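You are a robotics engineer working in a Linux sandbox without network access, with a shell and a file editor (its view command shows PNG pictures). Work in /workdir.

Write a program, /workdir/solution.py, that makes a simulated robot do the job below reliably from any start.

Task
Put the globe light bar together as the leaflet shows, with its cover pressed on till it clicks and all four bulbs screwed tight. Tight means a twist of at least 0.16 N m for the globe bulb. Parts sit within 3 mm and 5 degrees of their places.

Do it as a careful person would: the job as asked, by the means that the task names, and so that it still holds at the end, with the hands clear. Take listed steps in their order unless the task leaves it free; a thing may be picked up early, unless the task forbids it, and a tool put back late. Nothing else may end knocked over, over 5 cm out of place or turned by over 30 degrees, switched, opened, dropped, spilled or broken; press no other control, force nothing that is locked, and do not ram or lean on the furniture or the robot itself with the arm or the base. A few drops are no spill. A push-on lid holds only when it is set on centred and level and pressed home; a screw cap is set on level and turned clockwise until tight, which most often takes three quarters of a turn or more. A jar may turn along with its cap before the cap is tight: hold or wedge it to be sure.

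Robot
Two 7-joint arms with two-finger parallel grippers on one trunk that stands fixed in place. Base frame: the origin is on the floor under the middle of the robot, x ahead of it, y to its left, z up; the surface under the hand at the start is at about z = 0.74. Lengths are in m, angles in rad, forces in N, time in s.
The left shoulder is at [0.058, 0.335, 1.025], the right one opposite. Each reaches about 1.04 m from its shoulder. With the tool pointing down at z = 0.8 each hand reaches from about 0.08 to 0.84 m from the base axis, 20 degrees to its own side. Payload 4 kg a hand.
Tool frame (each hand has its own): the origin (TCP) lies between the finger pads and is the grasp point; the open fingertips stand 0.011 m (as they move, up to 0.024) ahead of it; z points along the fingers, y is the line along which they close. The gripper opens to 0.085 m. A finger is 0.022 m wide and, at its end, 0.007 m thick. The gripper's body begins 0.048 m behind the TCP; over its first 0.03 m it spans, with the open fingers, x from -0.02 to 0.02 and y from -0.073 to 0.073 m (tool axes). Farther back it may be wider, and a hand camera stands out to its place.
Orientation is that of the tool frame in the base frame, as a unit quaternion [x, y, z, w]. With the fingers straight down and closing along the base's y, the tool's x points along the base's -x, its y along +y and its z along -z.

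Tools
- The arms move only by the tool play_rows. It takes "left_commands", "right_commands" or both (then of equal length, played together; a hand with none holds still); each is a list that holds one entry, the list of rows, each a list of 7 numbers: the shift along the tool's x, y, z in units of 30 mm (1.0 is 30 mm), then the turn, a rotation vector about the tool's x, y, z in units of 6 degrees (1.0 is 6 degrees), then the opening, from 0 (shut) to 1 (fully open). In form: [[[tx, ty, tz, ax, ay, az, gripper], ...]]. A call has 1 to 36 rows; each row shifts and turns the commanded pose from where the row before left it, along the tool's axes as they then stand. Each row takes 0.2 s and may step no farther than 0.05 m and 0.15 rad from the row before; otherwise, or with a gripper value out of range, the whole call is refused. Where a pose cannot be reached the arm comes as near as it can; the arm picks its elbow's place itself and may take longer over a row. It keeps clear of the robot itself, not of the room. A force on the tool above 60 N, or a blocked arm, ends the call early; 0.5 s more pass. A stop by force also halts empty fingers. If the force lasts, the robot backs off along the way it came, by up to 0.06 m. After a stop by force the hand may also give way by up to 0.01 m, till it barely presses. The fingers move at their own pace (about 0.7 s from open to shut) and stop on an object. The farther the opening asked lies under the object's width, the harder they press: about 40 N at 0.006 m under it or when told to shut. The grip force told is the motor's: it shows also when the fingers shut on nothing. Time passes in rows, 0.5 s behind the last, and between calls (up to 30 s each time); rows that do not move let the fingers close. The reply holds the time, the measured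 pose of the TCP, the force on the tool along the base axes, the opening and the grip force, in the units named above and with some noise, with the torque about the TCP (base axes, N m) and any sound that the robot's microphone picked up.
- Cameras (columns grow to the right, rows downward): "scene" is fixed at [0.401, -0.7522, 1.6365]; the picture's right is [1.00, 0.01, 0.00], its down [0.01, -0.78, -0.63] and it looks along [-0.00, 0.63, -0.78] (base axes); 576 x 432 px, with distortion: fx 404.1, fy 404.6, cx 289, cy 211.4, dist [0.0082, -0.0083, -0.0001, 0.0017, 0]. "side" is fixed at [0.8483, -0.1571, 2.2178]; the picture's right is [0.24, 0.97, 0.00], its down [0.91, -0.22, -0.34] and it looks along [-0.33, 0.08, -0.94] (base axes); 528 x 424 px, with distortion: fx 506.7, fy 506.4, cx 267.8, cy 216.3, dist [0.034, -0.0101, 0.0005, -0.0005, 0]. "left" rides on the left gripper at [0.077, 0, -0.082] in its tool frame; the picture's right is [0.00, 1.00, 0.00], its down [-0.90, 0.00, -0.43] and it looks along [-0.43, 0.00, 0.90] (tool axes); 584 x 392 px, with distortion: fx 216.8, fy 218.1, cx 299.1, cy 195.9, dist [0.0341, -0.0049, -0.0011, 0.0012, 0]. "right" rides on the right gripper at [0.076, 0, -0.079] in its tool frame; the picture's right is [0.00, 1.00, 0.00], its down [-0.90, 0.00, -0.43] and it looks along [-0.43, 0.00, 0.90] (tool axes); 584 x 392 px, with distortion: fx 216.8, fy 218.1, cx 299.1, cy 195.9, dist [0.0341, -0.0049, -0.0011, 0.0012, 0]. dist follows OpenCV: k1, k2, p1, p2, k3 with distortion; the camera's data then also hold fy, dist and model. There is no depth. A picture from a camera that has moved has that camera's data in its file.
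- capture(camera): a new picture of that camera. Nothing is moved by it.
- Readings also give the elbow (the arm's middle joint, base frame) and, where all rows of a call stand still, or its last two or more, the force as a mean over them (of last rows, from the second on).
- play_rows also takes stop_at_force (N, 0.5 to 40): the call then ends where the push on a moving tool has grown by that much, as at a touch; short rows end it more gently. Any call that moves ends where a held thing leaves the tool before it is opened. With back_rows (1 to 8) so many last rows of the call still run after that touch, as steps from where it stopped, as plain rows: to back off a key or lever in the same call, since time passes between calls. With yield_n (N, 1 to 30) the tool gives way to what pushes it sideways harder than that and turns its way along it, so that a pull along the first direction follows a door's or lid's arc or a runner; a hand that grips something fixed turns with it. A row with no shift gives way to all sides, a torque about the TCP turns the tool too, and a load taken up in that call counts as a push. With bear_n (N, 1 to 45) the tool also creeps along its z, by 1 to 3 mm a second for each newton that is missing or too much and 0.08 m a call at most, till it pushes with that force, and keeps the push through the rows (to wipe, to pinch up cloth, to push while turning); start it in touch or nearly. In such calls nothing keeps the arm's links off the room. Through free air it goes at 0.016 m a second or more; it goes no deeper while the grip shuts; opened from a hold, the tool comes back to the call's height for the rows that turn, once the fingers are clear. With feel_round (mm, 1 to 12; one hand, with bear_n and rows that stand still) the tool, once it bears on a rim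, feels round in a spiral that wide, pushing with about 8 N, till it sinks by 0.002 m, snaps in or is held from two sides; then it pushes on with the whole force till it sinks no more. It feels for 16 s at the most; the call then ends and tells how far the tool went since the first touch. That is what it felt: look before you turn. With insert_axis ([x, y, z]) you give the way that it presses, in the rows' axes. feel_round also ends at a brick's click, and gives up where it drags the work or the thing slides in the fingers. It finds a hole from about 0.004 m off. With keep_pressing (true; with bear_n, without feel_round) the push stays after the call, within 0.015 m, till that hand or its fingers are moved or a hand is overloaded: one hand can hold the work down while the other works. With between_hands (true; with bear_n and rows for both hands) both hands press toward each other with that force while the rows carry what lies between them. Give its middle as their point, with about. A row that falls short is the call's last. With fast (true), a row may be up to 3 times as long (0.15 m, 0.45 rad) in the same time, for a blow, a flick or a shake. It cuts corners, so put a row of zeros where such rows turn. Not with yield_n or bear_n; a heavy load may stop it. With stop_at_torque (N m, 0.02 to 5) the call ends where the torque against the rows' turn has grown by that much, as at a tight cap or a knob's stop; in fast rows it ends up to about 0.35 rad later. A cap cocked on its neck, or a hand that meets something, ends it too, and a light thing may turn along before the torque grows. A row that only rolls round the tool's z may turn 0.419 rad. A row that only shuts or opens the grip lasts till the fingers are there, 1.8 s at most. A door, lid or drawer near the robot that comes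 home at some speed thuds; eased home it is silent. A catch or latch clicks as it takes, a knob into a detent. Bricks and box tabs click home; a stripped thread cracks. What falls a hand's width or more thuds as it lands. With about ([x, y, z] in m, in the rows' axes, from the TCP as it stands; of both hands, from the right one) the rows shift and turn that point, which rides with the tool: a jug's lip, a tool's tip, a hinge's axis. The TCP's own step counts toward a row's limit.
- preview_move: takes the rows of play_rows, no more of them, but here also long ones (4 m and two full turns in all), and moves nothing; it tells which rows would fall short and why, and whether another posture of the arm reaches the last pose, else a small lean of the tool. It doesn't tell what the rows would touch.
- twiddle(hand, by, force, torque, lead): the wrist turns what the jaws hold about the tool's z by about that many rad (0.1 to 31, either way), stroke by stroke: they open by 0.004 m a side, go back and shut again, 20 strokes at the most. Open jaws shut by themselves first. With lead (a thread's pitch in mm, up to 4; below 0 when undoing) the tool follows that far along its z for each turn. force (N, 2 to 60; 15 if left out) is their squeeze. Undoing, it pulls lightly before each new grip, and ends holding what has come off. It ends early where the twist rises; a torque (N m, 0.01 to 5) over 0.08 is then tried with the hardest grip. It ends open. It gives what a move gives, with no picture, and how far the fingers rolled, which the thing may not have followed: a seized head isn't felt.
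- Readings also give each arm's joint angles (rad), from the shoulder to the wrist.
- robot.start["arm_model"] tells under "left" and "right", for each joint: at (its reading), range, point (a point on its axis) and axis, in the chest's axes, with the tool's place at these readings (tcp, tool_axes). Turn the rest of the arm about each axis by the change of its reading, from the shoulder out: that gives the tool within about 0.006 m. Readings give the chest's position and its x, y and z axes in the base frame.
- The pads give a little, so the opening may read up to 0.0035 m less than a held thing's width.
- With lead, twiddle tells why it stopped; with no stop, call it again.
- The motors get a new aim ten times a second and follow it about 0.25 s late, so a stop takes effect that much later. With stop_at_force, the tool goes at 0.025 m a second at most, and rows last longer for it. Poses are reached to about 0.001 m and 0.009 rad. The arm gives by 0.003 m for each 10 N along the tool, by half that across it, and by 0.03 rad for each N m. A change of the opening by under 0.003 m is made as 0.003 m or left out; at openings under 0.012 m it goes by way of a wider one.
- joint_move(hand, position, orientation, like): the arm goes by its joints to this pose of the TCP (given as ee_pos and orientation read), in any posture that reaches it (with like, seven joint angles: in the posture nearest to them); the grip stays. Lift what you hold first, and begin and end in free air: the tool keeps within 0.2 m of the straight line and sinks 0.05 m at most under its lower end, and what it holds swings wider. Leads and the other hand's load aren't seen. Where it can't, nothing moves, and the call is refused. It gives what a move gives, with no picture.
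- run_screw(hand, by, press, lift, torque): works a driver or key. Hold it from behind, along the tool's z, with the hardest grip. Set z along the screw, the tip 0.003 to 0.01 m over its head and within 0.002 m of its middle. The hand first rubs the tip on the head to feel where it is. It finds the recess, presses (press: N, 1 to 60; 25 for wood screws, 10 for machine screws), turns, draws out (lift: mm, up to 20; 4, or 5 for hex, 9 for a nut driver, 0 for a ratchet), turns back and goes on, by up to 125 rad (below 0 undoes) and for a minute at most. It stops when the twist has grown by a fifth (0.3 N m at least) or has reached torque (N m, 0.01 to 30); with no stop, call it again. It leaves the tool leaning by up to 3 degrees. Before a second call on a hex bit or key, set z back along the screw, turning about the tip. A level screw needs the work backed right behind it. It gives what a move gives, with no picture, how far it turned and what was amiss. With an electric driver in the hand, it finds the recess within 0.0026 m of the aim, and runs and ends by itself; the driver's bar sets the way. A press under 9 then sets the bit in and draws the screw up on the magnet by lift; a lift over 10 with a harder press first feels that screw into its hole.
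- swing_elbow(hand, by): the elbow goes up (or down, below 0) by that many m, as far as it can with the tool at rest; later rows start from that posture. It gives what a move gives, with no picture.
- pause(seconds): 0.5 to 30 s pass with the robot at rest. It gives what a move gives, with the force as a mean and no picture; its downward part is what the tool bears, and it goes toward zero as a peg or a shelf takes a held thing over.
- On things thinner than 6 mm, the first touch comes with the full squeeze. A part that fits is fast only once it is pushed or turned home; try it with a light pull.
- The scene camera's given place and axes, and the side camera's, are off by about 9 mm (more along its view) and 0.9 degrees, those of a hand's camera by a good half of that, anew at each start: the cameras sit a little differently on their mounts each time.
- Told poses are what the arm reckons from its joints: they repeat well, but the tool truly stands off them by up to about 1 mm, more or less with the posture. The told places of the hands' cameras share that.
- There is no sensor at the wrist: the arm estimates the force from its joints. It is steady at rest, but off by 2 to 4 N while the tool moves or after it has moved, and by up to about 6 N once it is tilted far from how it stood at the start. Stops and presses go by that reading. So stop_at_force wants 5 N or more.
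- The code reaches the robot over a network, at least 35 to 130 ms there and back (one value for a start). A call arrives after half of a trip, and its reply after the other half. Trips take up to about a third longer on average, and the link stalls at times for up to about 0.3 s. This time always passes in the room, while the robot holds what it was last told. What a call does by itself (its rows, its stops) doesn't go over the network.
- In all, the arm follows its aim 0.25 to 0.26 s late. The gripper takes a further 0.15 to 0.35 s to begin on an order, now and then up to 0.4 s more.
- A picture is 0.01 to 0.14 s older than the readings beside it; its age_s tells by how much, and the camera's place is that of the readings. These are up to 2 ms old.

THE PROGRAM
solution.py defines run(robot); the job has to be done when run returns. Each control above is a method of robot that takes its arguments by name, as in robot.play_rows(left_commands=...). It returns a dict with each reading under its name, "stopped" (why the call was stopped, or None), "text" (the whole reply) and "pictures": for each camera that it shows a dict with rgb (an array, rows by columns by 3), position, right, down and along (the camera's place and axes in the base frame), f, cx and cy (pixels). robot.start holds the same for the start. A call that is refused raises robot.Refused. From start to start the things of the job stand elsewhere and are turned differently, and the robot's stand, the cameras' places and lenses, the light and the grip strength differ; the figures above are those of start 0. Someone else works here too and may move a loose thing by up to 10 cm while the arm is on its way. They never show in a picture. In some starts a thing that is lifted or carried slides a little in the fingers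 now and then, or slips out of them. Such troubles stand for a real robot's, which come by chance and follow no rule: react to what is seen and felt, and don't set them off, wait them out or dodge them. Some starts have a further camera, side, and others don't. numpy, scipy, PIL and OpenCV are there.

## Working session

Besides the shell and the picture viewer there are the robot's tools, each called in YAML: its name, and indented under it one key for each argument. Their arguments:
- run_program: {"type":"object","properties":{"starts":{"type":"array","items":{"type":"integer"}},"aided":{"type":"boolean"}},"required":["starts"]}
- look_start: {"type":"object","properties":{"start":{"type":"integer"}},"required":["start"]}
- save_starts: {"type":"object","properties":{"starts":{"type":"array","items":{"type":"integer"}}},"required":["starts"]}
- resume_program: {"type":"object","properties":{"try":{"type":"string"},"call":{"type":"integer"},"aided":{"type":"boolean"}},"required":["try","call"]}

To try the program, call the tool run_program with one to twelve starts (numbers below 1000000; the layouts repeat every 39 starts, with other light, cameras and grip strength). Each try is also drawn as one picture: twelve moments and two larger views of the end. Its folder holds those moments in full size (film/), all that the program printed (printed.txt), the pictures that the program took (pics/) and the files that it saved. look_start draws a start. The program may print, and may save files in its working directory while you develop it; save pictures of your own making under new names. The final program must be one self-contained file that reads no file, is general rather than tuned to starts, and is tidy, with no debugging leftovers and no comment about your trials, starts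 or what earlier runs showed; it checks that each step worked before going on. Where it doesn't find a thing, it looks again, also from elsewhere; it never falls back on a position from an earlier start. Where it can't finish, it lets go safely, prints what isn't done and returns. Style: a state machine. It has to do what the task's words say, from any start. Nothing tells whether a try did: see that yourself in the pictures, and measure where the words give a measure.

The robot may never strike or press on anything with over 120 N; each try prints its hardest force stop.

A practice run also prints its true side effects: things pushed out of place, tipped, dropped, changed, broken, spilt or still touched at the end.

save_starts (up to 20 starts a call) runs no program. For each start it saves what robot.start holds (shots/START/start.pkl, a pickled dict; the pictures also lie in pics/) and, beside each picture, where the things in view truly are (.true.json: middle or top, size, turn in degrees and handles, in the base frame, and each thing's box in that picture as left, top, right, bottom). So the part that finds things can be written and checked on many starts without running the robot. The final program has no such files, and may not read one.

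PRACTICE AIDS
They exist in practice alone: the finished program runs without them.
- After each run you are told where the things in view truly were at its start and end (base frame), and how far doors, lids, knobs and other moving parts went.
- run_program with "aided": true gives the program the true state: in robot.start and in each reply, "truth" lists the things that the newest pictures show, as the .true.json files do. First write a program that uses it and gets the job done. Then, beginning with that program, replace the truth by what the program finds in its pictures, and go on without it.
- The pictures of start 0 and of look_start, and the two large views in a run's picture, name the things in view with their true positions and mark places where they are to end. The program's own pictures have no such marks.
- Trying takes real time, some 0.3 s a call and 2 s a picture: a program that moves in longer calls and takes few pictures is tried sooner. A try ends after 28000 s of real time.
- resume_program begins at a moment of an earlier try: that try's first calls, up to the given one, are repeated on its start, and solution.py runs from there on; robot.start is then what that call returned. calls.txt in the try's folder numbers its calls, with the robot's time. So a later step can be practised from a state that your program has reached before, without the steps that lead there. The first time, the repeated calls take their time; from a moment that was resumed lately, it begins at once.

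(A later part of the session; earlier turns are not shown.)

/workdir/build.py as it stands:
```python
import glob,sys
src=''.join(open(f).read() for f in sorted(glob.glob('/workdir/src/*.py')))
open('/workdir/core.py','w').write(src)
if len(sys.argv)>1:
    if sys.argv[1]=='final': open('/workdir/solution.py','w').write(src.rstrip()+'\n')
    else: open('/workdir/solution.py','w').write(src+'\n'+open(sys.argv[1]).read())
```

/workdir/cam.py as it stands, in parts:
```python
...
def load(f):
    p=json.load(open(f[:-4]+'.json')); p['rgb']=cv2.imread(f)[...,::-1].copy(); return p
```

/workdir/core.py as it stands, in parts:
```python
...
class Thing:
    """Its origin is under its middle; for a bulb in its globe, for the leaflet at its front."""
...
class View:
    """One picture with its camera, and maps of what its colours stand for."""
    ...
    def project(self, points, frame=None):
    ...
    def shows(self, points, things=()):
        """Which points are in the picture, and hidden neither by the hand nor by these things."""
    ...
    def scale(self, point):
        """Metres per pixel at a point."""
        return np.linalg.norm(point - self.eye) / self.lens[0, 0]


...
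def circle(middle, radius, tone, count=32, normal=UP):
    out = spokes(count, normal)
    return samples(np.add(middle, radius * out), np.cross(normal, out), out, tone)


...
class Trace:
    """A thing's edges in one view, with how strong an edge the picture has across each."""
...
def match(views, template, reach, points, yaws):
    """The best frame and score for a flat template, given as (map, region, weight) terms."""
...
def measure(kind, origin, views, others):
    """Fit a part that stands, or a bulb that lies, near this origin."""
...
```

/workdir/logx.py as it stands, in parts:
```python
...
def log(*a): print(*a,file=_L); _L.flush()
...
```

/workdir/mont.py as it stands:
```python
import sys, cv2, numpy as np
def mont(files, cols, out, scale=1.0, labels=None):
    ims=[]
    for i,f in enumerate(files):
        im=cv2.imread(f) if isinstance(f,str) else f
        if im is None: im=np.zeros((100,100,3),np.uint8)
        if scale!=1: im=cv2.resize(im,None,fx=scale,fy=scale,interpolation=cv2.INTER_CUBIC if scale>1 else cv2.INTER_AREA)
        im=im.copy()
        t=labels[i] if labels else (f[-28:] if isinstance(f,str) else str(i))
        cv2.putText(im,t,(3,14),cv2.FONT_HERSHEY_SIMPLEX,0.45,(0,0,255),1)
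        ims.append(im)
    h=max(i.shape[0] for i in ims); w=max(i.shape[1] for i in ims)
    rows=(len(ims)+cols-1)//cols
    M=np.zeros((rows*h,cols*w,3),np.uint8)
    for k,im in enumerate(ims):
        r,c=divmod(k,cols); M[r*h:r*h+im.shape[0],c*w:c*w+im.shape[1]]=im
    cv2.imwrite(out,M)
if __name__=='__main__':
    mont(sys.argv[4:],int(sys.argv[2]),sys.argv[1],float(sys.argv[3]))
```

View /workdir/v/m.png

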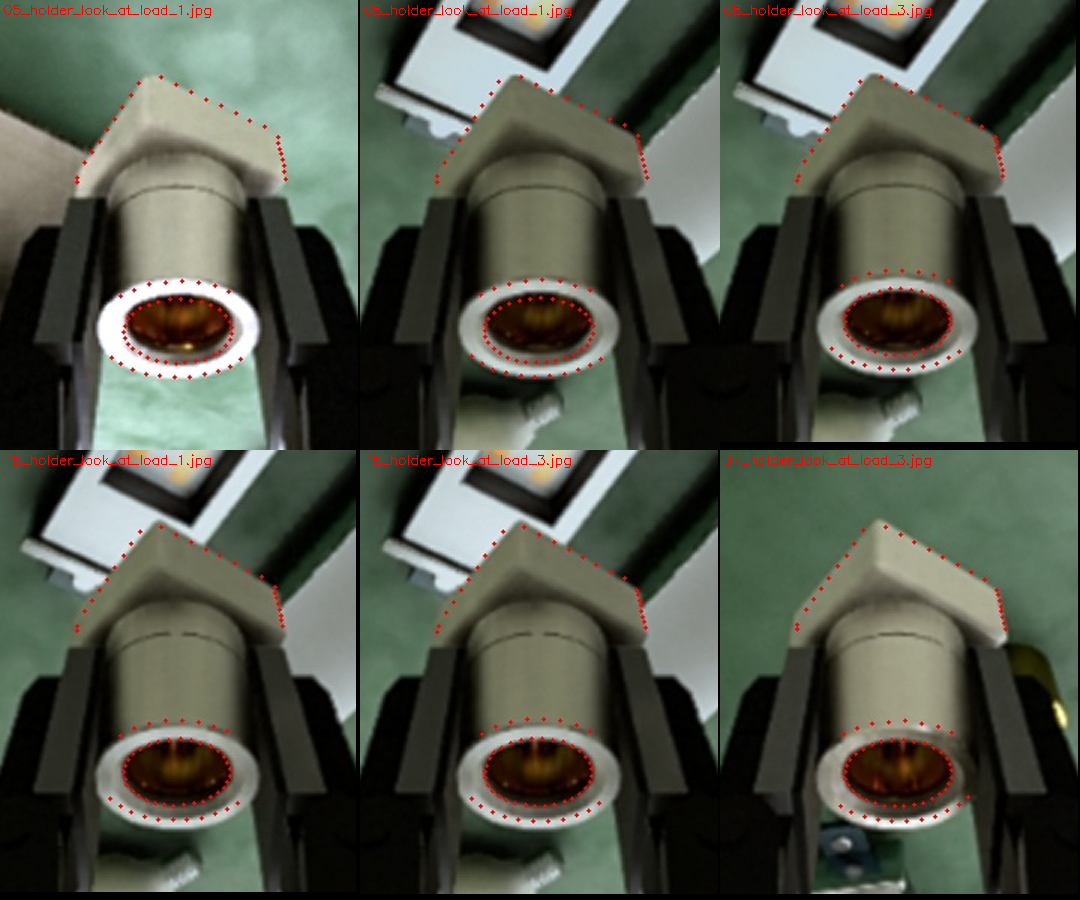

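```bash
cd /workdir && cat > t_slid.py <<'E'
import sys,re,numpy as np
for d in sys.argv[1:]:
    L=[l for l in open(d+'/log.txt')]
    print('##',d); out=[]
    n=0;prev=None
    for i,l in enumerate(L):
        if 'capture' in l: n=l.split()[0]
        if l.startswith('== carry'): out.append('|')
        if 'fit look_at_load' in l and 'fit look_at_load' in L[i-1]:
            w=re.sub(r'[\[\]]',' ',l).split(); w0=L[i-1].split()
            out.append('%s%s(%s,%s,%s°%s)'%(w[2][0],n,w[6],w[8],w[11],'*' if float(w[3][1:])>float(w0[3][1:])+0.05 else ''))
    print(' '.join(out))
E
python3 t_slid.py runs/014_start1 runs/015_start2 runs/015_start7
```

```text
## runs/014_start1
| h#42(-1.7,0.8,-1.4°*) h#45(0.9,-1.8,-0.4°) | h#61(-1.7,0.0,-2.2°*) h#64(0.7,0.6,1.°) | h#83(-1.3,0.7,-0.7°*) h#86(-0.2,0.2,-0.4°) | h#104(-1.3,-0.2,-1.5°*) h#107(0.3,1.1,0.2°) | c#124(1.0,-0.9,-0.°) c#127(0.3,0.0,-0.1°) | s#150(-0.9,0.5,-1.1°) s#153(-0.7,0.2,0.2°) | s#169(-1.0,0.4,-1.7°*) s#172(-0.4,0.5,0.6°) | s#191(-0.9,0.9,-1.°*) s#194(0.4,0.3,0.2°) | s#212(-1.4,2.8,-1.5°) s#215(-0.3,-0.9,-2.3°) | b#235(0.9,0.1,0.4°) b#238(-1.2,-0.3,-0.4°) | b#266(0.6,-0.4,-1.1°) b#269(-1.4,0.5,-2.2°*) | b#298(0.9,-0.6,-0.2°) b#301(1.9,2.2,-0.4°*) | b#329(1.0,0.6,0.3°) b#331(1.1,-0.2,0.2°) | b#346(0.3,-0.4,-1.6°) b#349(0.9,-1.0,2.9°*)
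## runs/015_start2
| h#42(-1.6,0.8,-1.°*) h#45(-0.1,0.5,0.°) | h#63(-1.2,-0.0,-1.1°) h#66(-0.5,0.8,0.2°) | h#85(-0.8,0.5,-1.°*) h#88(-0.3,0.7,0.3°) | h#105(-0.3,0.7,-0.7°*) h#108(-0.5,0.6,0.2°) | c#124(-0.3,-0.8,0.2°) c#127(0.9,-0.9,-0.2°*) | s#160(-0.3,0.1,-1.6°) s#163(0.4,1.2,-1.8°*) | s#181(-1.6,1.3,-2.°*) | s#198(-1.1,0.1,-1.5°) s#201(-0.4,0.2,-1.4°) | s#219(-1.1,0.4,-1.6°) s#222(-1.0,0.4,-1.1°) | s#241(-0.7,0.2,-1.5°*) s#244(-0.0,0.1,-0.2°) | b#268(-0.8,1.0,-1.2°) b#271(0.8,-0.6,0.9°*) | b#298(-1.2,1.2,0.3°*) b#301(-0.7,0.6,-0.3°) | b#317(1.1,-0.1,0.°) b#320(2.3,0.2,1.4°*) | b#346(0.3,-1.0,-0.2°*) b#349(3.3,2.7,0.3°*) | b#374(0.0,0.9,-0.1°) b#377(1.3,-0.3,1.1°)
## runs/015_start7
| b#46(0.5,-1.0,-0.2°*) b#48(-0.1,-0.3,-0.°) | s#64(-1.7,-0.3,-2.4°*) s#66(-0.2,0.3,-0.6°) | h#81(-1.3,1.5,-0.9°*) h#84(0.7,0.6,-3.°*) | h#103(-1.0,1.2,-1.3°*) h#106(-0.4,0.8,0.2°) | h#123(-1.5,0.4,-0.6°) h#126(-3.4,-0.6,-4.5°) | h#145(-1.3,-0.7,-1.7°*) h#148(2.9,-1.0,1.3°*) | c#174(-0.1,-0.5,0.3°) c#177(1.2,-0.2,-0.2°) | s#202(-1.5,0.1,-1.2°*) s#205(-0.5,1.5,0.2°*) | s#222(-0.9,1.0,-1.5°*) s#225(0.7,-1.8,-0.5°) | s#242(-1.6,1.0,-1.7°*) s#245(-0.2,0.3,0.6°) | s#261(-0.8,0.4,-1.6°*) s#264(0.1,-0.1,-0.4°) | b#285(1.2,-0.4,-0.7°) b#288(-0.8,-0.5,-1.3°) | b#315(1.0,-0.2,-0.3°) b#318(-0.2,0.8,-0.3°) | b#343(1.1,-0.4,-2.°) b#346(0.2,-0.7,-1.1°) | b#376(2.1,-0.7,-0.3°*) b#378(-1.7,0.9,4.7°) | b#393(0.9,0.4,-0.1°) b#396(0.3,0.8,-1.°*)
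```

```bash
cd /workdir && awk '/== press #184/,/== choose/' runs/015_start7/log.txt | cut -c1-200; awk '/== press #277/,/== choose/' runs/015_start5/log.txt | cut -c1-200; tail -8 runs/015_start3/log.txt | cut -c1-200
```

```text
== press #184 real 315
   #185 r play19 t296 1.7s 637.1 -0.7 1029.8 f90 t0 F [-1.0, 0.5, -1.3] gap 63.6 J [0.051, 1.995, 1.056]  right hand out of reach, approached as far as the arm can: row 5 (row 5: joint 4 at its end (1
== recover #185 real 317
   #186 r play2 t296 0.7s 628.9 -6.0 1029.5 f90 t0 F [1.2, 1.2, -1.3] gap 63.6 J [-0.021, 1.845, 1.061]  
== choose #186 real 318
== press #277 real 442
   #278 l play29 t411 3.3s 688.3 0.6 842.6 f91 t0 F [-1.9, -1.2, 0.4] gap 0.0 J [-0.056, 1.51, -2.056]  
   #279 l play3 t412 0.8s 688.4 0.0 795.2 f90 t0 F [0.0, 0.5, 2.0] gap 0.0 J [-0.061, 1.412, -2.042]  
   #280 l play8 t414 2.3s 688.1 0.5 786.8 f90 t0 F [-3.5, 2.1, 8.3] gap 0.0 J [-0.061, 1.389, -2.042] {'stop_at_force': 8.0} 
   #281 l play6 t416 3.4s 689.0 0.1 786.5 f90 t0 F [-9.4, 4.7, 20.3] gap 0.0 J [-0.063, 1.384, -2.042] {'bear_n': 20} 
   #282 l play6 t418 3.3s 688.9 0.1 786.4 f90 t0 F [-14.7, 7.7, 31.7] gap 0.0 J [-0.063, 1.381, -2.042] {'bear_n': 32} 
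   #283 l play6 t420 3.3s 688.9 0.1 786.3 f90 t0 F [-21.4, 11.2, 45.5] gap 0.0 J [-0.063, 1.377, -2.042] {'bear_n': 45} 
   #284 l play3 t421 1.3s 688.4 0.5 808.7 f90 t1 F [-1.4, -0.8, 0.1] gap 0.0 J [-0.066, 1.47, -2.042]  
== choose #284 real 460
   #653 capture right
   #654 r play9 t1236 1.9s 754.1 -66.2 936.9 f151 t12 F [0.0, 1.0, -0.6] gap 62.6 J [0.616, 1.435, 2.108]  
   #655 capture right
== choose #655 real 1237
   loose: b 427 -631; b 406 -1165
== search #655 real 1237
== finish #655 real 1237
   #656 r play18 t1237 1.1s 753.2 -66.7 1005.2 f151 t12 F [-1.1, 1.2, 0.1] gap 62.6 J [0.62, 1.738, 2.264]  right hand out of reach, approached as far as the arm can: row 3 (row 3: joint 4 at its end 
```

```bash
cd /workdir && python3 - <<'E'
import pickle,numpy as np
for s in (0,3,5):
    st=pickle.load(open(f'shots/{s}/start.pkl','rb'))
    if s==0:
        for k,v in st['arm_model']['right'].items(): print(k,v)
        print([k for k in st])
E
python3 - <<'E'
import pickle,numpy as np
b=pickle.load(open('/workdir/bars.pkl','rb'))
print(type(b)); 
for s in range(39):
    f=b[s]; f=np.array(f)
    print(s, np.round(f[:2,3],3) if f.ndim==2 else np.round(f,3), end='; ')
E
```

```text
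at [0.05393, 0.33475, -0.60371, 1.39679, 0.1885, 1.468, 2.49041]
range [[-3.05433, 3.05433], [-2.19911, 2.19911], [-3.05433, 3.05433], [0.03491, 2.53073], [-3.05433, 3.05433], [-2.04204, 2.04204], [-3.05433, 3.05433]]
point [[0.06, -0.33, -0.1284], [0.0603, -0.3354, 0.0], [0.1296, -0.338, 0.1987], [0.195, -0.3292, 0.3986], [0.3562, -0.1986, 0.3784], [0.4399, -0.1346, 0.3675], [0.4398, -0.1345, 0.2]]
axis [[0.0, 0.0, 1.0], [-0.0539, 0.9985, 0.0], [-0.328, -0.0177, -0.9445], [-0.5798, 0.7932, 0.1865], [-0.7914, -0.6026, 0.1028], [-0.6058, 0.7956, 0.0001], [0.0003, 0.0, 1.0]]
slides [False, False, False, False, False, False, False]
tcp [0.4398, -0.1345, 0.058]
tool_axes [[-1.0, 0.0004, 0.0003], [0.0004, 1.0, 0.0], [-0.0003, 0.0, -1.0]]
['stopped', 'text', 'time', 'left_ee_pos', 'left_orientation', 'left_wrist_force', 'left_ft_torque', 'left_finger_gap', 'left_grip_force', 'left_joint angles', 'left_elbow', 'right_ee_pos', 'right_orientation', 'right_wrist_force', 'right_ft_torque', 'right_finger_gap', 'right_grip_force', 'right_joint angles', 'right_elbow', 'chest position', 'chest axes', 'pictures', 'arm_model']
<class 'dict'>
0 [[[ 0.008  1.     0.     0.48 ]
  [-1.     0.008  0.    -0.01 ]
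  [ 0.     0.     1.     0.74 ]
  [ 0.     0.     0.     1.   ]]

 [[-0.019 -1.     0.     0.347]
  [ 1.    -0.019  0.    -0.064]
  [ 0.     0.     1.     0.74 ]
  [ 0.     0.     0.     1.   ]]

 [[ 0.291  0.957  0.     0.645]
  [-0.957  0.291  0.     0.019]
  [ 0.     0.     1.     0.74 ]
  [ 0.     0.     0.     1.   ]]]; 1 [[[ 0.008  1.     0.     0.54 ]
  [-1.     0.008  0.     0.   ]
  [ 0.     0.     1.     0.74 ]
  [ 0.     0.     0.     1.   ]]

 [[-0.019 -1.     0.     0.44 ]
  [ 1.    -0.019  0.    -0.033]
  [ 0.     0.     1.     0.74 ]
  [ 0.     0.     0.     1.   ]]

 [[-0.063  0.998  0.     0.753]
  [-0.998 -0.063  0.     0.061]
  [ 0.     0.     1.     0.74 ]
  [ 0.     0.     0.     1.   ]]]; 2 [[[ 0.008  1.     0.     0.535]
  [-1.     0.008  0.    -0.1  ]
  [ 0.     0.     1.     0.74 ]
  [ 0.     0.     0.     1.   ]]

 [[ 0.101 -0.995  0.     0.367]
  [ 0.995  0.101  0.    -0.134]
  [ 0.     0.     1.     0.74 ]
  [ 0.     0.     0.     1.   ]]

 [[-0.085  0.996  0.     0.745]
  [-0.996 -0.085  0.    -0.017]
  [ 0.     0.     1.     0.74 ]
  [ 0.     0.     0.     1.   ]]]; 3 [[[-0.712  0.702  0.     0.52 ]
  [-0.702 -0.712  0.    -0.46 ]
  [ 0.     0.     1.     0.74 ]
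  [ 0.     0.     0.     1.   ]]

 [[ 0.711 -0.703  0.     0.526]
  [ 0.703  0.711  0.    -0.446]
  [ 0.     0.     1.     0.74 ]
  [ 0.     0.     0.     1.   ]]

 [[-0.773  0.635  0.     0.667]
  [-0.635 -0.773  0.    -0.568]
  [ 0.     0.     1.     0.74 ]
  [ 0.     0.     0.     1.   ]]]; 4 [[[ 0.008  1.     0.     0.58 ]
  [-1.     0.008  0.    -0.105]
  [ 0.     0.     1.     0.74 ]
  [ 0.     0.     0.     1.   ]]

 [[-0.019 -1.     0.     0.46 ]
  [ 1.    -0.019  0.    -0.103]
  [ 0.     0.     1.     0.74 ]
  [ 0.     0.     0.     1.   ]]

 [[ 0.044  0.999  0.     0.756]
  [-0.999  0.044  0.    -0.134]
  [ 0.     0.     1.     0.74 ]
  [ 0.     0.     0.     1.   ]]]; 5 [[[ 0.008  1.     0.     0.69 ]
  [-1.     0.008  0.     0.   ]
  [ 0.     0.     1.     0.74 ]
  [ 0.     0.     0.     1.   ]]

 [[ 0.011 -1.     0.     0.564]
  [ 1.     0.011  0.     0.006]
  [ 0.     0.     1.     0.74 ]
  [ 0.     0.     0.     1.   ]]

 [[ 0.006  1.     0.     0.904]
  [-1.     0.006  0.    -0.064]
  [ 0.     0.     1.     0.74 ]
  [ 0.     0.     0.     1.   ]]]; 6 [[[ 0.008  1.     0.     0.485]
  [-1.     0.008  0.     0.055]
  [ 0.     0.     1.     0.74 ]
  [ 0.     0.     0.     1.   ]]

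 [[-0.019 -1.     0.     0.335]
  [ 1.    -0.019  0.     0.051]
  [ 0.     0.     1.     0.74 ]
  [ 0.     0.     0.     1.   ]]

 [[-0.032  0.999  0.     0.682]
  [-0.999 -0.032  0.     0.001]
  [ 0.     0.     1.     0.74 ]
  [ 0.     0.     0.     1.   ]]]; 7 [[[ 0.008  1.     0.     0.64 ]
  [-1.     0.008  0.     0.005]
  [ 0.     0.     1.     0.74 ]
  [ 0.     0.     0.     1.   ]]

 [[ 0.219 -0.976  0.     0.493]
  [ 0.976  0.219  0.    -0.022]
  [ 0.     0.     1.     0.74 ]
  [ 0.     0.     0.     1.   ]]

 [[-0.191  0.982  0.     0.859]
  [-0.982 -0.191  0.    -0.026]
  [ 0.     0.     1.     0.74 ]
  [ 0.     0.     0.     1.   ]]]; 8 [[[ 0.008  1.     0.     0.64 ]
  [-1.     0.008  0.     0.06 ]
  [ 0.     0.     1.     0.74 ]
  [ 0.     0.     0.     1.   ]]

 [[ 0.011 -1.     0.     0.475]
  [ 1.     0.011  0.     0.033]
  [ 0.     0.     1.     0.74 ]
  [ 0.     0.     0.     1.   ]]

 [[-0.059  0.998  0.     0.842]
  [-0.998 -0.059  0.     0.024]
  [ 0.     0.     1.     0.74 ]
  [ 0.     0.     0.     1.   ]]]; 9 [[[ 0.008  1.     0.     0.53 ]
  [-1.     0.008  0.    -0.005]
  [ 0.     0.     1.     0.74 ]
  [ 0.     0.     0.     1.   ]]

 [[ 0.041 -0.999  0.     0.385]
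  [ 0.999  0.041  0.     0.064]
  [ 0.     0.     1.     0.74 ]
  [ 0.     0.     0.     1.   ]]

 [[-0.005  1.     0.     0.694]
  [-1.    -0.005  0.     0.098]
  [ 0.     0.     1.     0.74 ]
  [ 0.     0.     0.     1.   ]]]; 10 [[[ 0.008  1.     0.     0.585]
  [-1.     0.008  0.    -0.105]
  [ 0.     0.     1.     0.74 ]
  [ 0.     0.     0.     1.   ]]

 [[-0.256 -0.967  0.     0.473]
  [ 0.967 -0.256  0.    -0.145]
  [ 0.     0.     1.     0.74 ]
  [ 0.     0.     0.     1.   ]]

 [[ 0.25   0.968  0.     0.792]
  [-0.968  0.25   0.    -0.185]
  [ 0.     0.     1.     0.74 ]
  [ 0.     0.     0.     1.   ]]]; 11 [[[ 0.008  1.     0.     0.64 ]
  [-1.     0.008  0.     0.   ]
  [ 0.     0.     1.     0.74 ]
  [ 0.     0.     0.     1.   ]]

 [[-0.019 -1.     0.     0.52 ]
  [ 1.    -0.019  0.    -0.027]
  [ 0.     0.     1.     0.74 ]
  [ 0.     0.     0.     1.   ]]

 [[-0.043  0.999  0.     0.832]
  [-0.999 -0.043  0.     0.013]
  [ 0.     0.     1.     0.74 ]
  [ 0.     0.     0.     1.   ]]]; 12 [[[ 0.008  1.     0.     0.64 ]
  [-1.     0.008  0.     0.1  ]
  [ 0.     0.     1.     0.74 ]
  [ 0.     0.     0.     1.   ]]

 [[ 0.011 -1.     0.     0.517]
  [ 1.     0.011  0.     0.097]
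  [ 0.     0.     1.     0.74 ]
  [ 0.     0.     0.     1.   ]]

 [[-0.038  0.999  0.     0.841]
  [-0.999 -0.038  0.     0.163]
  [ 0.     0.     1.     0.74 ]
  [ 0.     0.     0.     1.   ]]]; 13 [[[ 0.008  1.     0.     0.485]
  [-1.     0.008  0.     0.   ]
  [ 0.     0.     1.     0.74 ]
  [ 0.     0.     0.     1.   ]]

 [[-0.019 -1.     0.     0.371]
  [ 1.    -0.019  0.     0.105]
  [ 0.     0.     1.     0.74 ]
  [ 0.     0.     0.     1.   ]]

 [[-0.005  1.     0.     0.609]
  [-1.    -0.005  0.     0.034]
  [ 0.     0.     1.     0.74 ]
  [ 0.     0.     0.     1.   ]]]; 14 [[[ 0.008  1.     0.     0.585]
  [-1.     0.008  0.    -0.045]
  [ 0.     0.     1.     0.74 ]
  [ 0.     0.     0.     1.   ]]

 [[ 0.13  -0.991  0.     0.449]
  [ 0.991  0.13   0.    -0.075]
  [ 0.     0.     1.     0.74 ]
  [ 0.     0.     0.     1.   ]]

 [[-0.101  0.995  0.     0.795]
  [-0.995 -0.101  0.    -0.017]
  [ 0.     0.     1.     0.74 ]
  [ 0.     0.     0.     1.   ]]]; 15 [[[ 0.008  1.     0.     0.535]
  [-1.     0.008  0.    -0.045]
  [ 0.     0.     1.     0.74 ]
  [ 0.     0.     0.     1.   ]]

 [[ 0.041 -0.999  0.     0.391]
  [ 0.999  0.041  0.     0.006]
  [ 0.     0.     1.     0.74 ]
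  [ 0.     0.     0.     1.   ]]

 [[-0.054  0.999  0.     0.757]
  [-0.999 -0.054  0.    -0.064]
  [ 0.     0.     1.     0.74 ]
  [ 0.     0.     0.     1.   ]]]; 16 [[[ 0.008  1.     0.     0.535]
  [-1.     0.008  0.    -0.05 ]
  [ 0.     0.     1.     0.74 ]
  [ 0.     0.     0.     1.   ]]

 [[ 0.011 -1.     0.     0.436]
  [ 1.     0.011  0.    -0.018]
  [ 0.     0.     1.     0.74 ]
  [ 0.     0.     0.     1.   ]]

 [[ 0.019  1.     0.     0.705]
  [-1.     0.019  0.    -0.135]
  [ 0.     0.     1.     0.74 ]
  [ 0.     0.     0.     1.   ]]]; 17 [[[ 0.008  1.     0.     0.635]
  [-1.     0.008  0.    -0.005]
  [ 0.     0.     1.     0.74 ]
  [ 0.     0.     0.     1.   ]]

 [[-0.019 -1.     0.     0.49 ]
  [ 1.    -0.019  0.    -0.002]
  [ 0.     0.     1.     0.74 ]
  [ 0.     0.     0.     1.   ]]

 [[ 0.154  0.988  0.     0.81 ]
  [-0.988  0.154  0.    -0.044]
  [ 0.     0.     1.     0.74 ]
  [ 0.     0.     0.     1.   ]]]; 18 [[[ 0.008  1.     0.     0.585]
  [-1.     0.008  0.    -0.1  ]
  [ 0.     0.     1.     0.74 ]
  [ 0.     0.     0.     1.   ]]

 [[-0.256 -0.967  0.     0.44 ]
  [ 0.967 -0.256  0.    -0.137]
  [ 0.     0.     1.     0.74 ]
  [ 0.     0.     0.     1.   ]]

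 [[ 0.04   0.999  0.     0.777]
  [-0.999  0.04   0.    -0.008]
  [ 0.     0.     1.     0.74 ]
  [ 0.     0.     0.     1.   ]]]; 19 [[[ 0.008  1.     0.     0.54 ]
  [-1.     0.008  0.     0.045]
  [ 0.     0.     1.     0.74 ]
  [ 0.     0.     0.     1.   ]]

 [[ 0.041 -0.999  0.     0.65 ]
  [ 0.999  0.041  0.     0.015]
  [ 0.     0.     1.     0.74 ]
  [ 0.     0.     0.     1.   ]]

 [[ 0.15   0.989  0.     0.754]
  [-0.989  0.15   0.     0.052]
  [ 0.     0.     1.     0.74 ]
  [ 0.     0.     0.     1.   ]]]; 20 [[[ 0.008  1.     0.     0.685]
  [-1.     0.008  0.     0.045]
  [ 0.     0.     1.     0.74 ]
  [ 0.     0.     0.     1.   ]]

 [[-0.019 -1.     0.     0.613]
  [ 1.    -0.019  0.     0.075]
  [ 0.     0.     1.     0.74 ]
  [ 0.     0.     0.     1.   ]]

 [[-0.303  0.953  0.     0.898]
  [-0.953 -0.303  0.     0.045]
  [ 0.     0.     1.     0.74 ]
  [ 0.     0.     0.     1.   ]]]; 21 [[[-0.032  0.999  0.     0.585]
  [-0.999 -0.032  0.    -0.045]
  [ 0.     0.     1.     0.74 ]
  [ 0.     0.     0.     1.   ]]

 [[-0.049 -0.999  0.     0.422]
  [ 0.999 -0.049  0.    -0.009]
  [ 0.     0.     1.     0.74 ]
  [ 0.     0.     0.     1.   ]]

 [[ 0.091  0.996  0.     0.77 ]
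  [-0.996  0.091  0.    -0.149]
  [ 0.     0.     1.     0.74 ]
  [ 0.     0.     0.     1.   ]]]; 22 [[[ 0.008  1.     0.     0.535]
  [-1.     0.008  0.    -0.055]
  [ 0.     0.     1.     0.74 ]
  [ 0.     0.     0.     1.   ]]

 [[ 0.041 -0.999  0.     0.424]
  [ 0.999  0.041  0.     0.01 ]
  [ 0.     0.     1.     0.74 ]
  [ 0.     0.     0.     1.   ]]

 [[-0.225  0.974  0.     0.725]
  [-0.974 -0.225  0.     0.047]
  [ 0.     0.     1.     0.74 ]
  [ 0.     0.     0.     1.   ]]]; 23 [[[ 0.008  1.     0.     0.54 ]
  [-1.     0.008  0.     0.05 ]
  [ 0.     0.     1.     0.74 ]
  [ 0.     0.     0.     1.   ]]

 [[-0.019 -1.     0.     0.374]
  [ 1.    -0.019  0.     0.047]
  [ 0.     0.     1.     0.74 ]
  [ 0.     0.     0.     1.   ]]

 [[-0.292  0.956  0.     0.73 ]
  [-0.956 -0.292  0.     0.189]
  [ 0.     0.     1.     0.74 ]
  [ 0.     0.     0.     1.   ]]]; 24 [[[-0.032  0.999  0.     0.645]
  [-0.999 -0.032  0.     0.   ]
  [ 0.     0.     1.     0.74 ]
  [ 0.     0.     0.     1.   ]]

 [[ 0.101 -0.995  0.     0.519]
  [ 0.995  0.101  0.    -0.027]
  [ 0.     0.     1.     0.74 ]
  [ 0.     0.     0.     1.   ]]

 [[ 0.117  0.993  0.     0.851]
  [-0.993  0.117  0.     0.04 ]
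  [ 0.     0.     1.     0.74 ]
  [ 0.     0.     0.     1.   ]]]; 25 [[[ 0.008  1.     0.     0.59 ]
  [-1.     0.008  0.     0.   ]
  [ 0.     0.     1.     0.74 ]
  [ 0.     0.     0.     1.   ]]

 [[ 0.248 -0.969  0.     0.463]
  [ 0.969  0.248  0.    -0.054]
  [ 0.     0.     1.     0.74 ]
  [ 0.     0.     0.     1.   ]]

 [[ 0.079  0.997  0.     0.8  ]
  [-0.997  0.079  0.     0.021]
  [ 0.     0.     1.     0.74 ]
  [ 0.     0.     0.     1.   ]]]; 26 [[[ 0.008  1.     0.     0.64 ]
  [-1.     0.008  0.     0.   ]
  [ 0.     0.     1.     0.74 ]
  [ 0.     0.     0.     1.   ]]

 [[ 0.041 -0.999  0.     0.508]
  [ 0.999  0.041  0.    -0.048]
  [ 0.     0.     1.     0.74 ]
  [ 0.     0.     0.     1.   ]]

 [[-0.032  0.999  0.     0.839]
  [-0.999 -0.032  0.     0.122]
  [ 0.     0.     1.     0.74 ]
  [ 0.     0.     0.     1.   ]]]; 27 [[[ 0.008  1.     0.     0.64 ]
  [-1.     0.008  0.     0.005]
  [ 0.     0.     1.     0.74 ]
  [ 0.     0.     0.     1.   ]]

 [[-0.079 -0.997  0.     0.505]
  [ 0.997 -0.079  0.    -0.205]
  [ 0.     0.     1.     0.74 ]
  [ 0.     0.     0.     1.   ]]

 [[ 0.247  0.969  0.     0.881]
  [-0.969  0.247  0.    -0.008]
  [ 0.     0.     1.     0.74 ]
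  [ 0.     0.     0.     1.   ]]]; 28 [[[ 0.008  1.     0.     0.535]
  [-1.     0.008  0.     0.05 ]
  [ 0.     0.     1.     0.74 ]
  [ 0.     0.     0.     1.   ]]

 [[-0.079 -0.997  0.     0.412]
  [ 0.997 -0.079  0.     0.05 ]
  [ 0.     0.     1.     0.74 ]
  [ 0.     0.     0.     1.   ]]

 [[ 0.239  0.971  0.     0.767]
  [-0.971  0.239  0.     0.06 ]
  [ 0.     0.     1.     0.74 ]
  [ 0.     0.     0.     1.   ]]]; 29 [[[ 0.008  1.     0.     0.59 ]
  [-1.     0.008  0.    -0.105]
  [ 0.     0.     1.     0.74 ]
  [ 0.     0.     0.     1.   ]]

 [[ 0.011 -1.     0.     0.49 ]
  [ 1.     0.011  0.    -0.16 ]
  [ 0.     0.     1.     0.74 ]
  [ 0.     0.     0.     1.   ]]

 [[ 0.034  0.999  0.     0.797]
  [-0.999  0.034  0.    -0.136]
  [ 0.     0.     1.     0.74 ]
  [ 0.     0.     0.     1.   ]]]; 30 [[[ 0.008  1.     0.     0.59 ]
  [-1.     0.008  0.    -0.005]
  [ 0.     0.     1.     0.74 ]
  [ 0.     0.     0.     1.   ]]

 [[ 0.277 -0.961  0.     0.472]
  [ 0.961  0.277  0.     0.103]
  [ 0.     0.     1.     0.74 ]
  [ 0.     0.     0.     1.   ]]

 [[ 0.065  0.998  0.     0.795]
  [-0.998  0.065  0.     0.039]
  [ 0.     0.     1.     0.74 ]
  [ 0.     0.     0.     1.   ]]]; 31 [[[ 0.008  1.     0.     0.48 ]
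  [-1.     0.008  0.     0.05 ]
  [ 0.     0.     1.     0.74 ]
  [ 0.     0.     0.     1.   ]]

 [[ 0.011 -1.     0.     0.389]
  [ 1.     0.011  0.    -0.013]
  [ 0.     0.     1.     0.74 ]
  [ 0.     0.     0.     1.   ]]

 [[-0.197  0.98   0.     0.698]
  [-0.98  -0.197  0.     0.091]
  [ 0.     0.     1.     0.74 ]
  [ 0.     0.     0.     1.   ]]]; 32 [[[ 0.008  1.     0.     0.635]
  [-1.     0.008  0.    -0.05 ]
  [ 0.     0.     1.     0.74 ]
  [ 0.     0.     0.     1.   ]]

 [[-0.049 -0.999  0.     0.493]
  [ 0.999 -0.049  0.    -0.144]
  [ 0.     0.     1.     0.74 ]
  [ 0.     0.     0.     1.   ]]

 [[-0.128  0.992  0.     0.855]
  [-0.992 -0.128  0.    -0.002]
  [ 0.     0.     1.     0.74 ]
  [ 0.     0.     0.     1.   ]]]; 33 [[[-0.032  0.999  0.     0.585]
  [-0.999 -0.032  0.    -0.005]
  [ 0.     0.     1.     0.74 ]
  [ 0.     0.     0.     1.   ]]

 [[ 0.071 -0.997  0.     0.503]
  [ 0.997  0.071  0.     0.028]
  [ 0.     0.     1.     0.74 ]
  [ 0.     0.     0.     1.   ]]

 [[ 0.28   0.96   0.     0.778]
  [-0.96   0.28   0.     0.093]
  [ 0.     0.     1.     0.74 ]
  [ 0.     0.     0.     1.   ]]]; 34 [[[ 0.008  1.     0.     0.59 ]
  [-1.     0.008  0.     0.1  ]
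  [ 0.     0.     1.     0.74 ]
  [ 0.     0.     0.     1.   ]]

 [[ 0.16  -0.987  0.     0.49 ]
  [ 0.987  0.16   0.    -0.005]
  [ 0.     0.     1.     0.74 ]
  [ 0.     0.     0.     1.   ]]

 [[ 0.212  0.977  0.     0.813]
  [-0.977  0.212  0.     0.048]
  [ 0.     0.     1.     0.74 ]
  [ 0.     0.     0.     1.   ]]]; 35 [[[ 0.008  1.     0.     0.585]
  [-1.     0.008  0.     0.095]
  [ 0.     0.     1.     0.74 ]
  [ 0.     0.     0.     1.   ]]

 [[ 0.011 -1.     0.     0.455]
  [ 1.     0.011  0.     0.098]
  [ 0.     0.     1.     0.74 ]
  [ 0.     0.     0.     1.   ]]

 [[ 0.083  0.997  0.     0.82 ]
  [-0.997  0.083  0.     0.115]
  [ 0.     0.     1.     0.74 ]
  [ 0.     0.     0.     1.   ]]]; 36 [[[ 0.008  1.     0.     0.585]
  [-1.     0.008  0.     0.05 ]
  [ 0.     0.     1.     0.74 ]
  [ 0.     0.     0.     1.   ]]

 [[-0.139 -0.99   0.     0.488]
  [ 0.99  -0.139  0.     0.032]
  [ 0.     0.     1.     0.74 ]
  [ 0.     0.     0.     1.   ]]

 [[ 0.11   0.994  0.     0.802]
  [-0.994  0.11   0.     0.085]
  [ 0.     0.     1.     0.74 ]
  [ 0.     0.     0.     1.   ]]]; 37 [[[ 0.008  1.     0.     0.54 ]
  [-1.     0.008  0.    -0.06 ]
  [ 0.     0.     1.     0.74 ]
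  [ 0.     0.     0.     1.   ]]

 [[-0.049 -0.999  0.     0.416]
  [ 0.999 -0.049  0.    -0.015]
  [ 0.     0.     1.     0.74 ]
  [ 0.     0.     0.     1.   ]]

 [[ 0.017  1.     0.     0.771]
  [-1.     0.017  0.    -0.005]
  [ 0.     0.     1.     0.74 ]
  [ 0.     0.     0.     1.   ]]]; 38 [[[ 0.008  1.     0.     0.585]
  [-1.     0.008  0.    -0.005]
  [ 0.     0.     1.     0.74 ]
  [ 0.     0.     0.     1.   ]]

 [[ 0.101 -0.995  0.     0.446]
  [ 0.995  0.101  0.    -0.002]
  [ 0.     0.     1.     0.74 ]
  [ 0.     0.     0.     1.   ]]

 [[ 0.2    0.98   0.     0.782]
  [-0.98   0.2    0.     0.032]
  [ 0.     0.     1.     0.74 ]
  [ 0.     0.     0.     1.   ]]]; 
```

```bash
cd /workdir && cat > rv.py <<'E'
import pickle,glob,json,re,sys,numpy as np,cv2
from core import *
import core
from mont import mont
class Run:
    def __init__(s,d):
        s.d=d if d.startswith('runs') else 'runs/'+d
        st=pickle.load(open(s.d+'/state.pkl','rb')); s.looks,s.tables=st[:2]; s.extra=st[2] if len(st)>2 else {}
        caps=[int(l.split()[0][1:]) for l in open(s.d+'/log.txt') if re.match(r'\s+#\d+ capture',l)]
        pics=sorted((f for f in glob.glob(s.d+'/pics/*.png') if not f.split('/')[-1].startswith('000')),key=lambda f:int(f.split('/')[-1].split('_')[0]))
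        assert len(caps)==len(pics),(len(caps),len(pics))
        s.pics=dict(zip(caps,pics))
    def picture(s,n):
        p=json.load(open(s.pics[n][:-3]+'json')); p['rgb']=cv2.imread(s.pics[n])[...,::-1]; return p
    def view(s,n):
        L=s.looks[n]; side,mount,tool,gap=L[:4]
        if mount is None: mount=next(v[1] for v in s.looks.values() if v[0]==side and v[1] is not None)
        return View(s.picture(n),mount,tool,gap)
    def table(s,n): return s.tables[max(k for k in s.tables if k<n)]
    def things(s,n): return [Thing(k,f,slot=sl) for k,f,sl in s.table(n)[1]]
def crop(v,pt,half=0.07,size=300,marks=()):
    c=v.project(np.array(pt)); r=half/v.scale(np.array(pt)); k=size/2/r
    M=np.array([[k,0,size/2-k*c[0]],[0,k,size/2-k*c[1]]])
    im=cv2.warpAffine(np.clip(v.image,0,255).astype(np.uint8)[...,::-1],M,(size,size),flags=cv2.INTER_CUBIC)
    for col,px in zip([(0,0,255),(255,0,0),(0,255,255)],marks):
        for q in px: cv2.circle(im,tuple(int(round(x*8)) for x in M@[*q,1]),6,col,-1,cv2.LINE_AA,3)
    return im
def bdir(f): d=-f[:3,2]; return 'az%.0f dr%.0f'%(np.degrees(np.arctan2(d[1],d[0])),np.degrees(-np.arcsin(d[2])))
E
python3 build.py; python3 - <<'E'
from rv import *
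r=Run('015_start5'); print(r.picture(36).keys())
ims=[];lab=[]
for n in [k for k in r.looks if 30<k<70 or 135<k<156]:
    v=r.view(n); p=np.array([.633,.073,.765])
    if v.shows(p[None])[0] and np.linalg.norm(v.eye-p)<0.33:
        th=[t for t in r.things(n) if np.linalg.norm(t.point-p)>0.02]
        m=measure('bulb',p,[v],th)
        ims.append(crop(v,p,marks=[Trace('bulb',m.frame,v,th,3).pixels])); lab.append('%d %s q%.2f'%(n,bdir(m.frame),m.quality))
mont(ims[:12],4,'v/m.png',1,lab)
E
```

```text
Traceback (most recent call last):
  File "<stdin>", line 2, in <module>
  File "/workdir/rv.py", line 14, in picture
    p=json.load(open(s.pics[n][:-3]+'json')); p['rgb']=cv2.imread(s.pics[n])[...,::-1]; return p
                     ~~~~~~^^^
KeyError: 36
```

View /workdir/v/m.png

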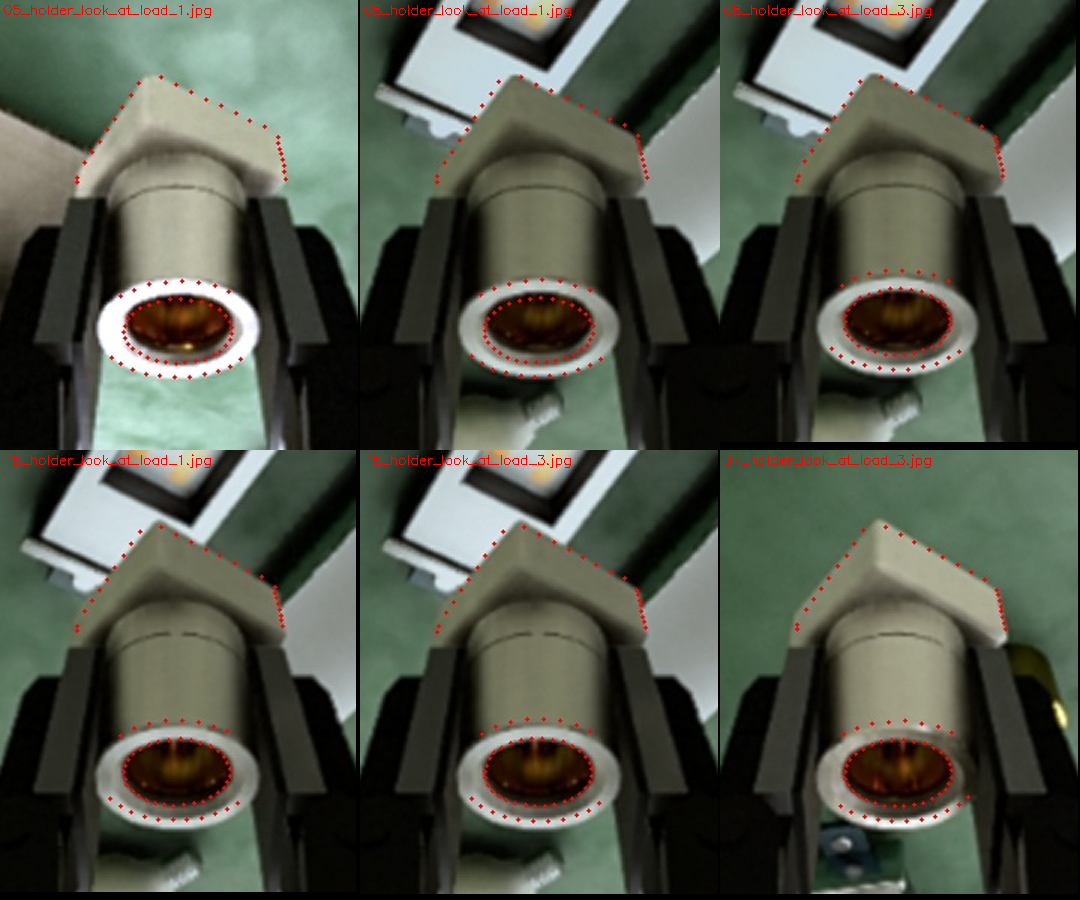

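```bash
cd /workdir && python3 - <<'E'
from rv import *
r=Run('015_start5'); print(list(r.picture(min(r.pics)).keys()))
ims=[];lab=[]
for n in [k for k in r.looks if 30<k<70 or 135<k<156]:
    v=r.view(n); p=np.array([.633,.073,.765])
    if v.shows(p[None])[0] and np.linalg.norm(v.eye-p)<0.33:
        th=[t for t in r.things(n) if np.linalg.norm(t.point-p)>0.02]
        m=measure('bulb',p,[v],th)
        ims.append(crop(v,p,marks=[Trace('bulb',m.frame,v,th,3).pixels])); lab.append('%d %s q%.2f'%(n,bdir(m.frame),m.quality))
mont(ims[:12],4,'v/m2.png',1,lab); print(lab)
E
```

```text
['position', 'right', 'down', 'along', 'f', 'cx', 'cy', 'fy', 'dist', 'model', 'age_s', 'rgb']
['35 az30 dr-12 q0.76', '39 az29 dr-12 q0.75', '42 az28 dr-13 q0.88', '44 az43 dr18 q0.78', '64 az30 dr-12 q0.80', '68 az-142 dr21 q0.60', '138 az130 dr21 q0.55', '141 az27 dr-14 q0.85', '143 az42 dr18 q0.81', '146 az29 dr-12 q0.78', '149 az175 dr24 q0.68', '151 az42 dr17 q0.81', '154 az28 dr-12 q0.83']
```

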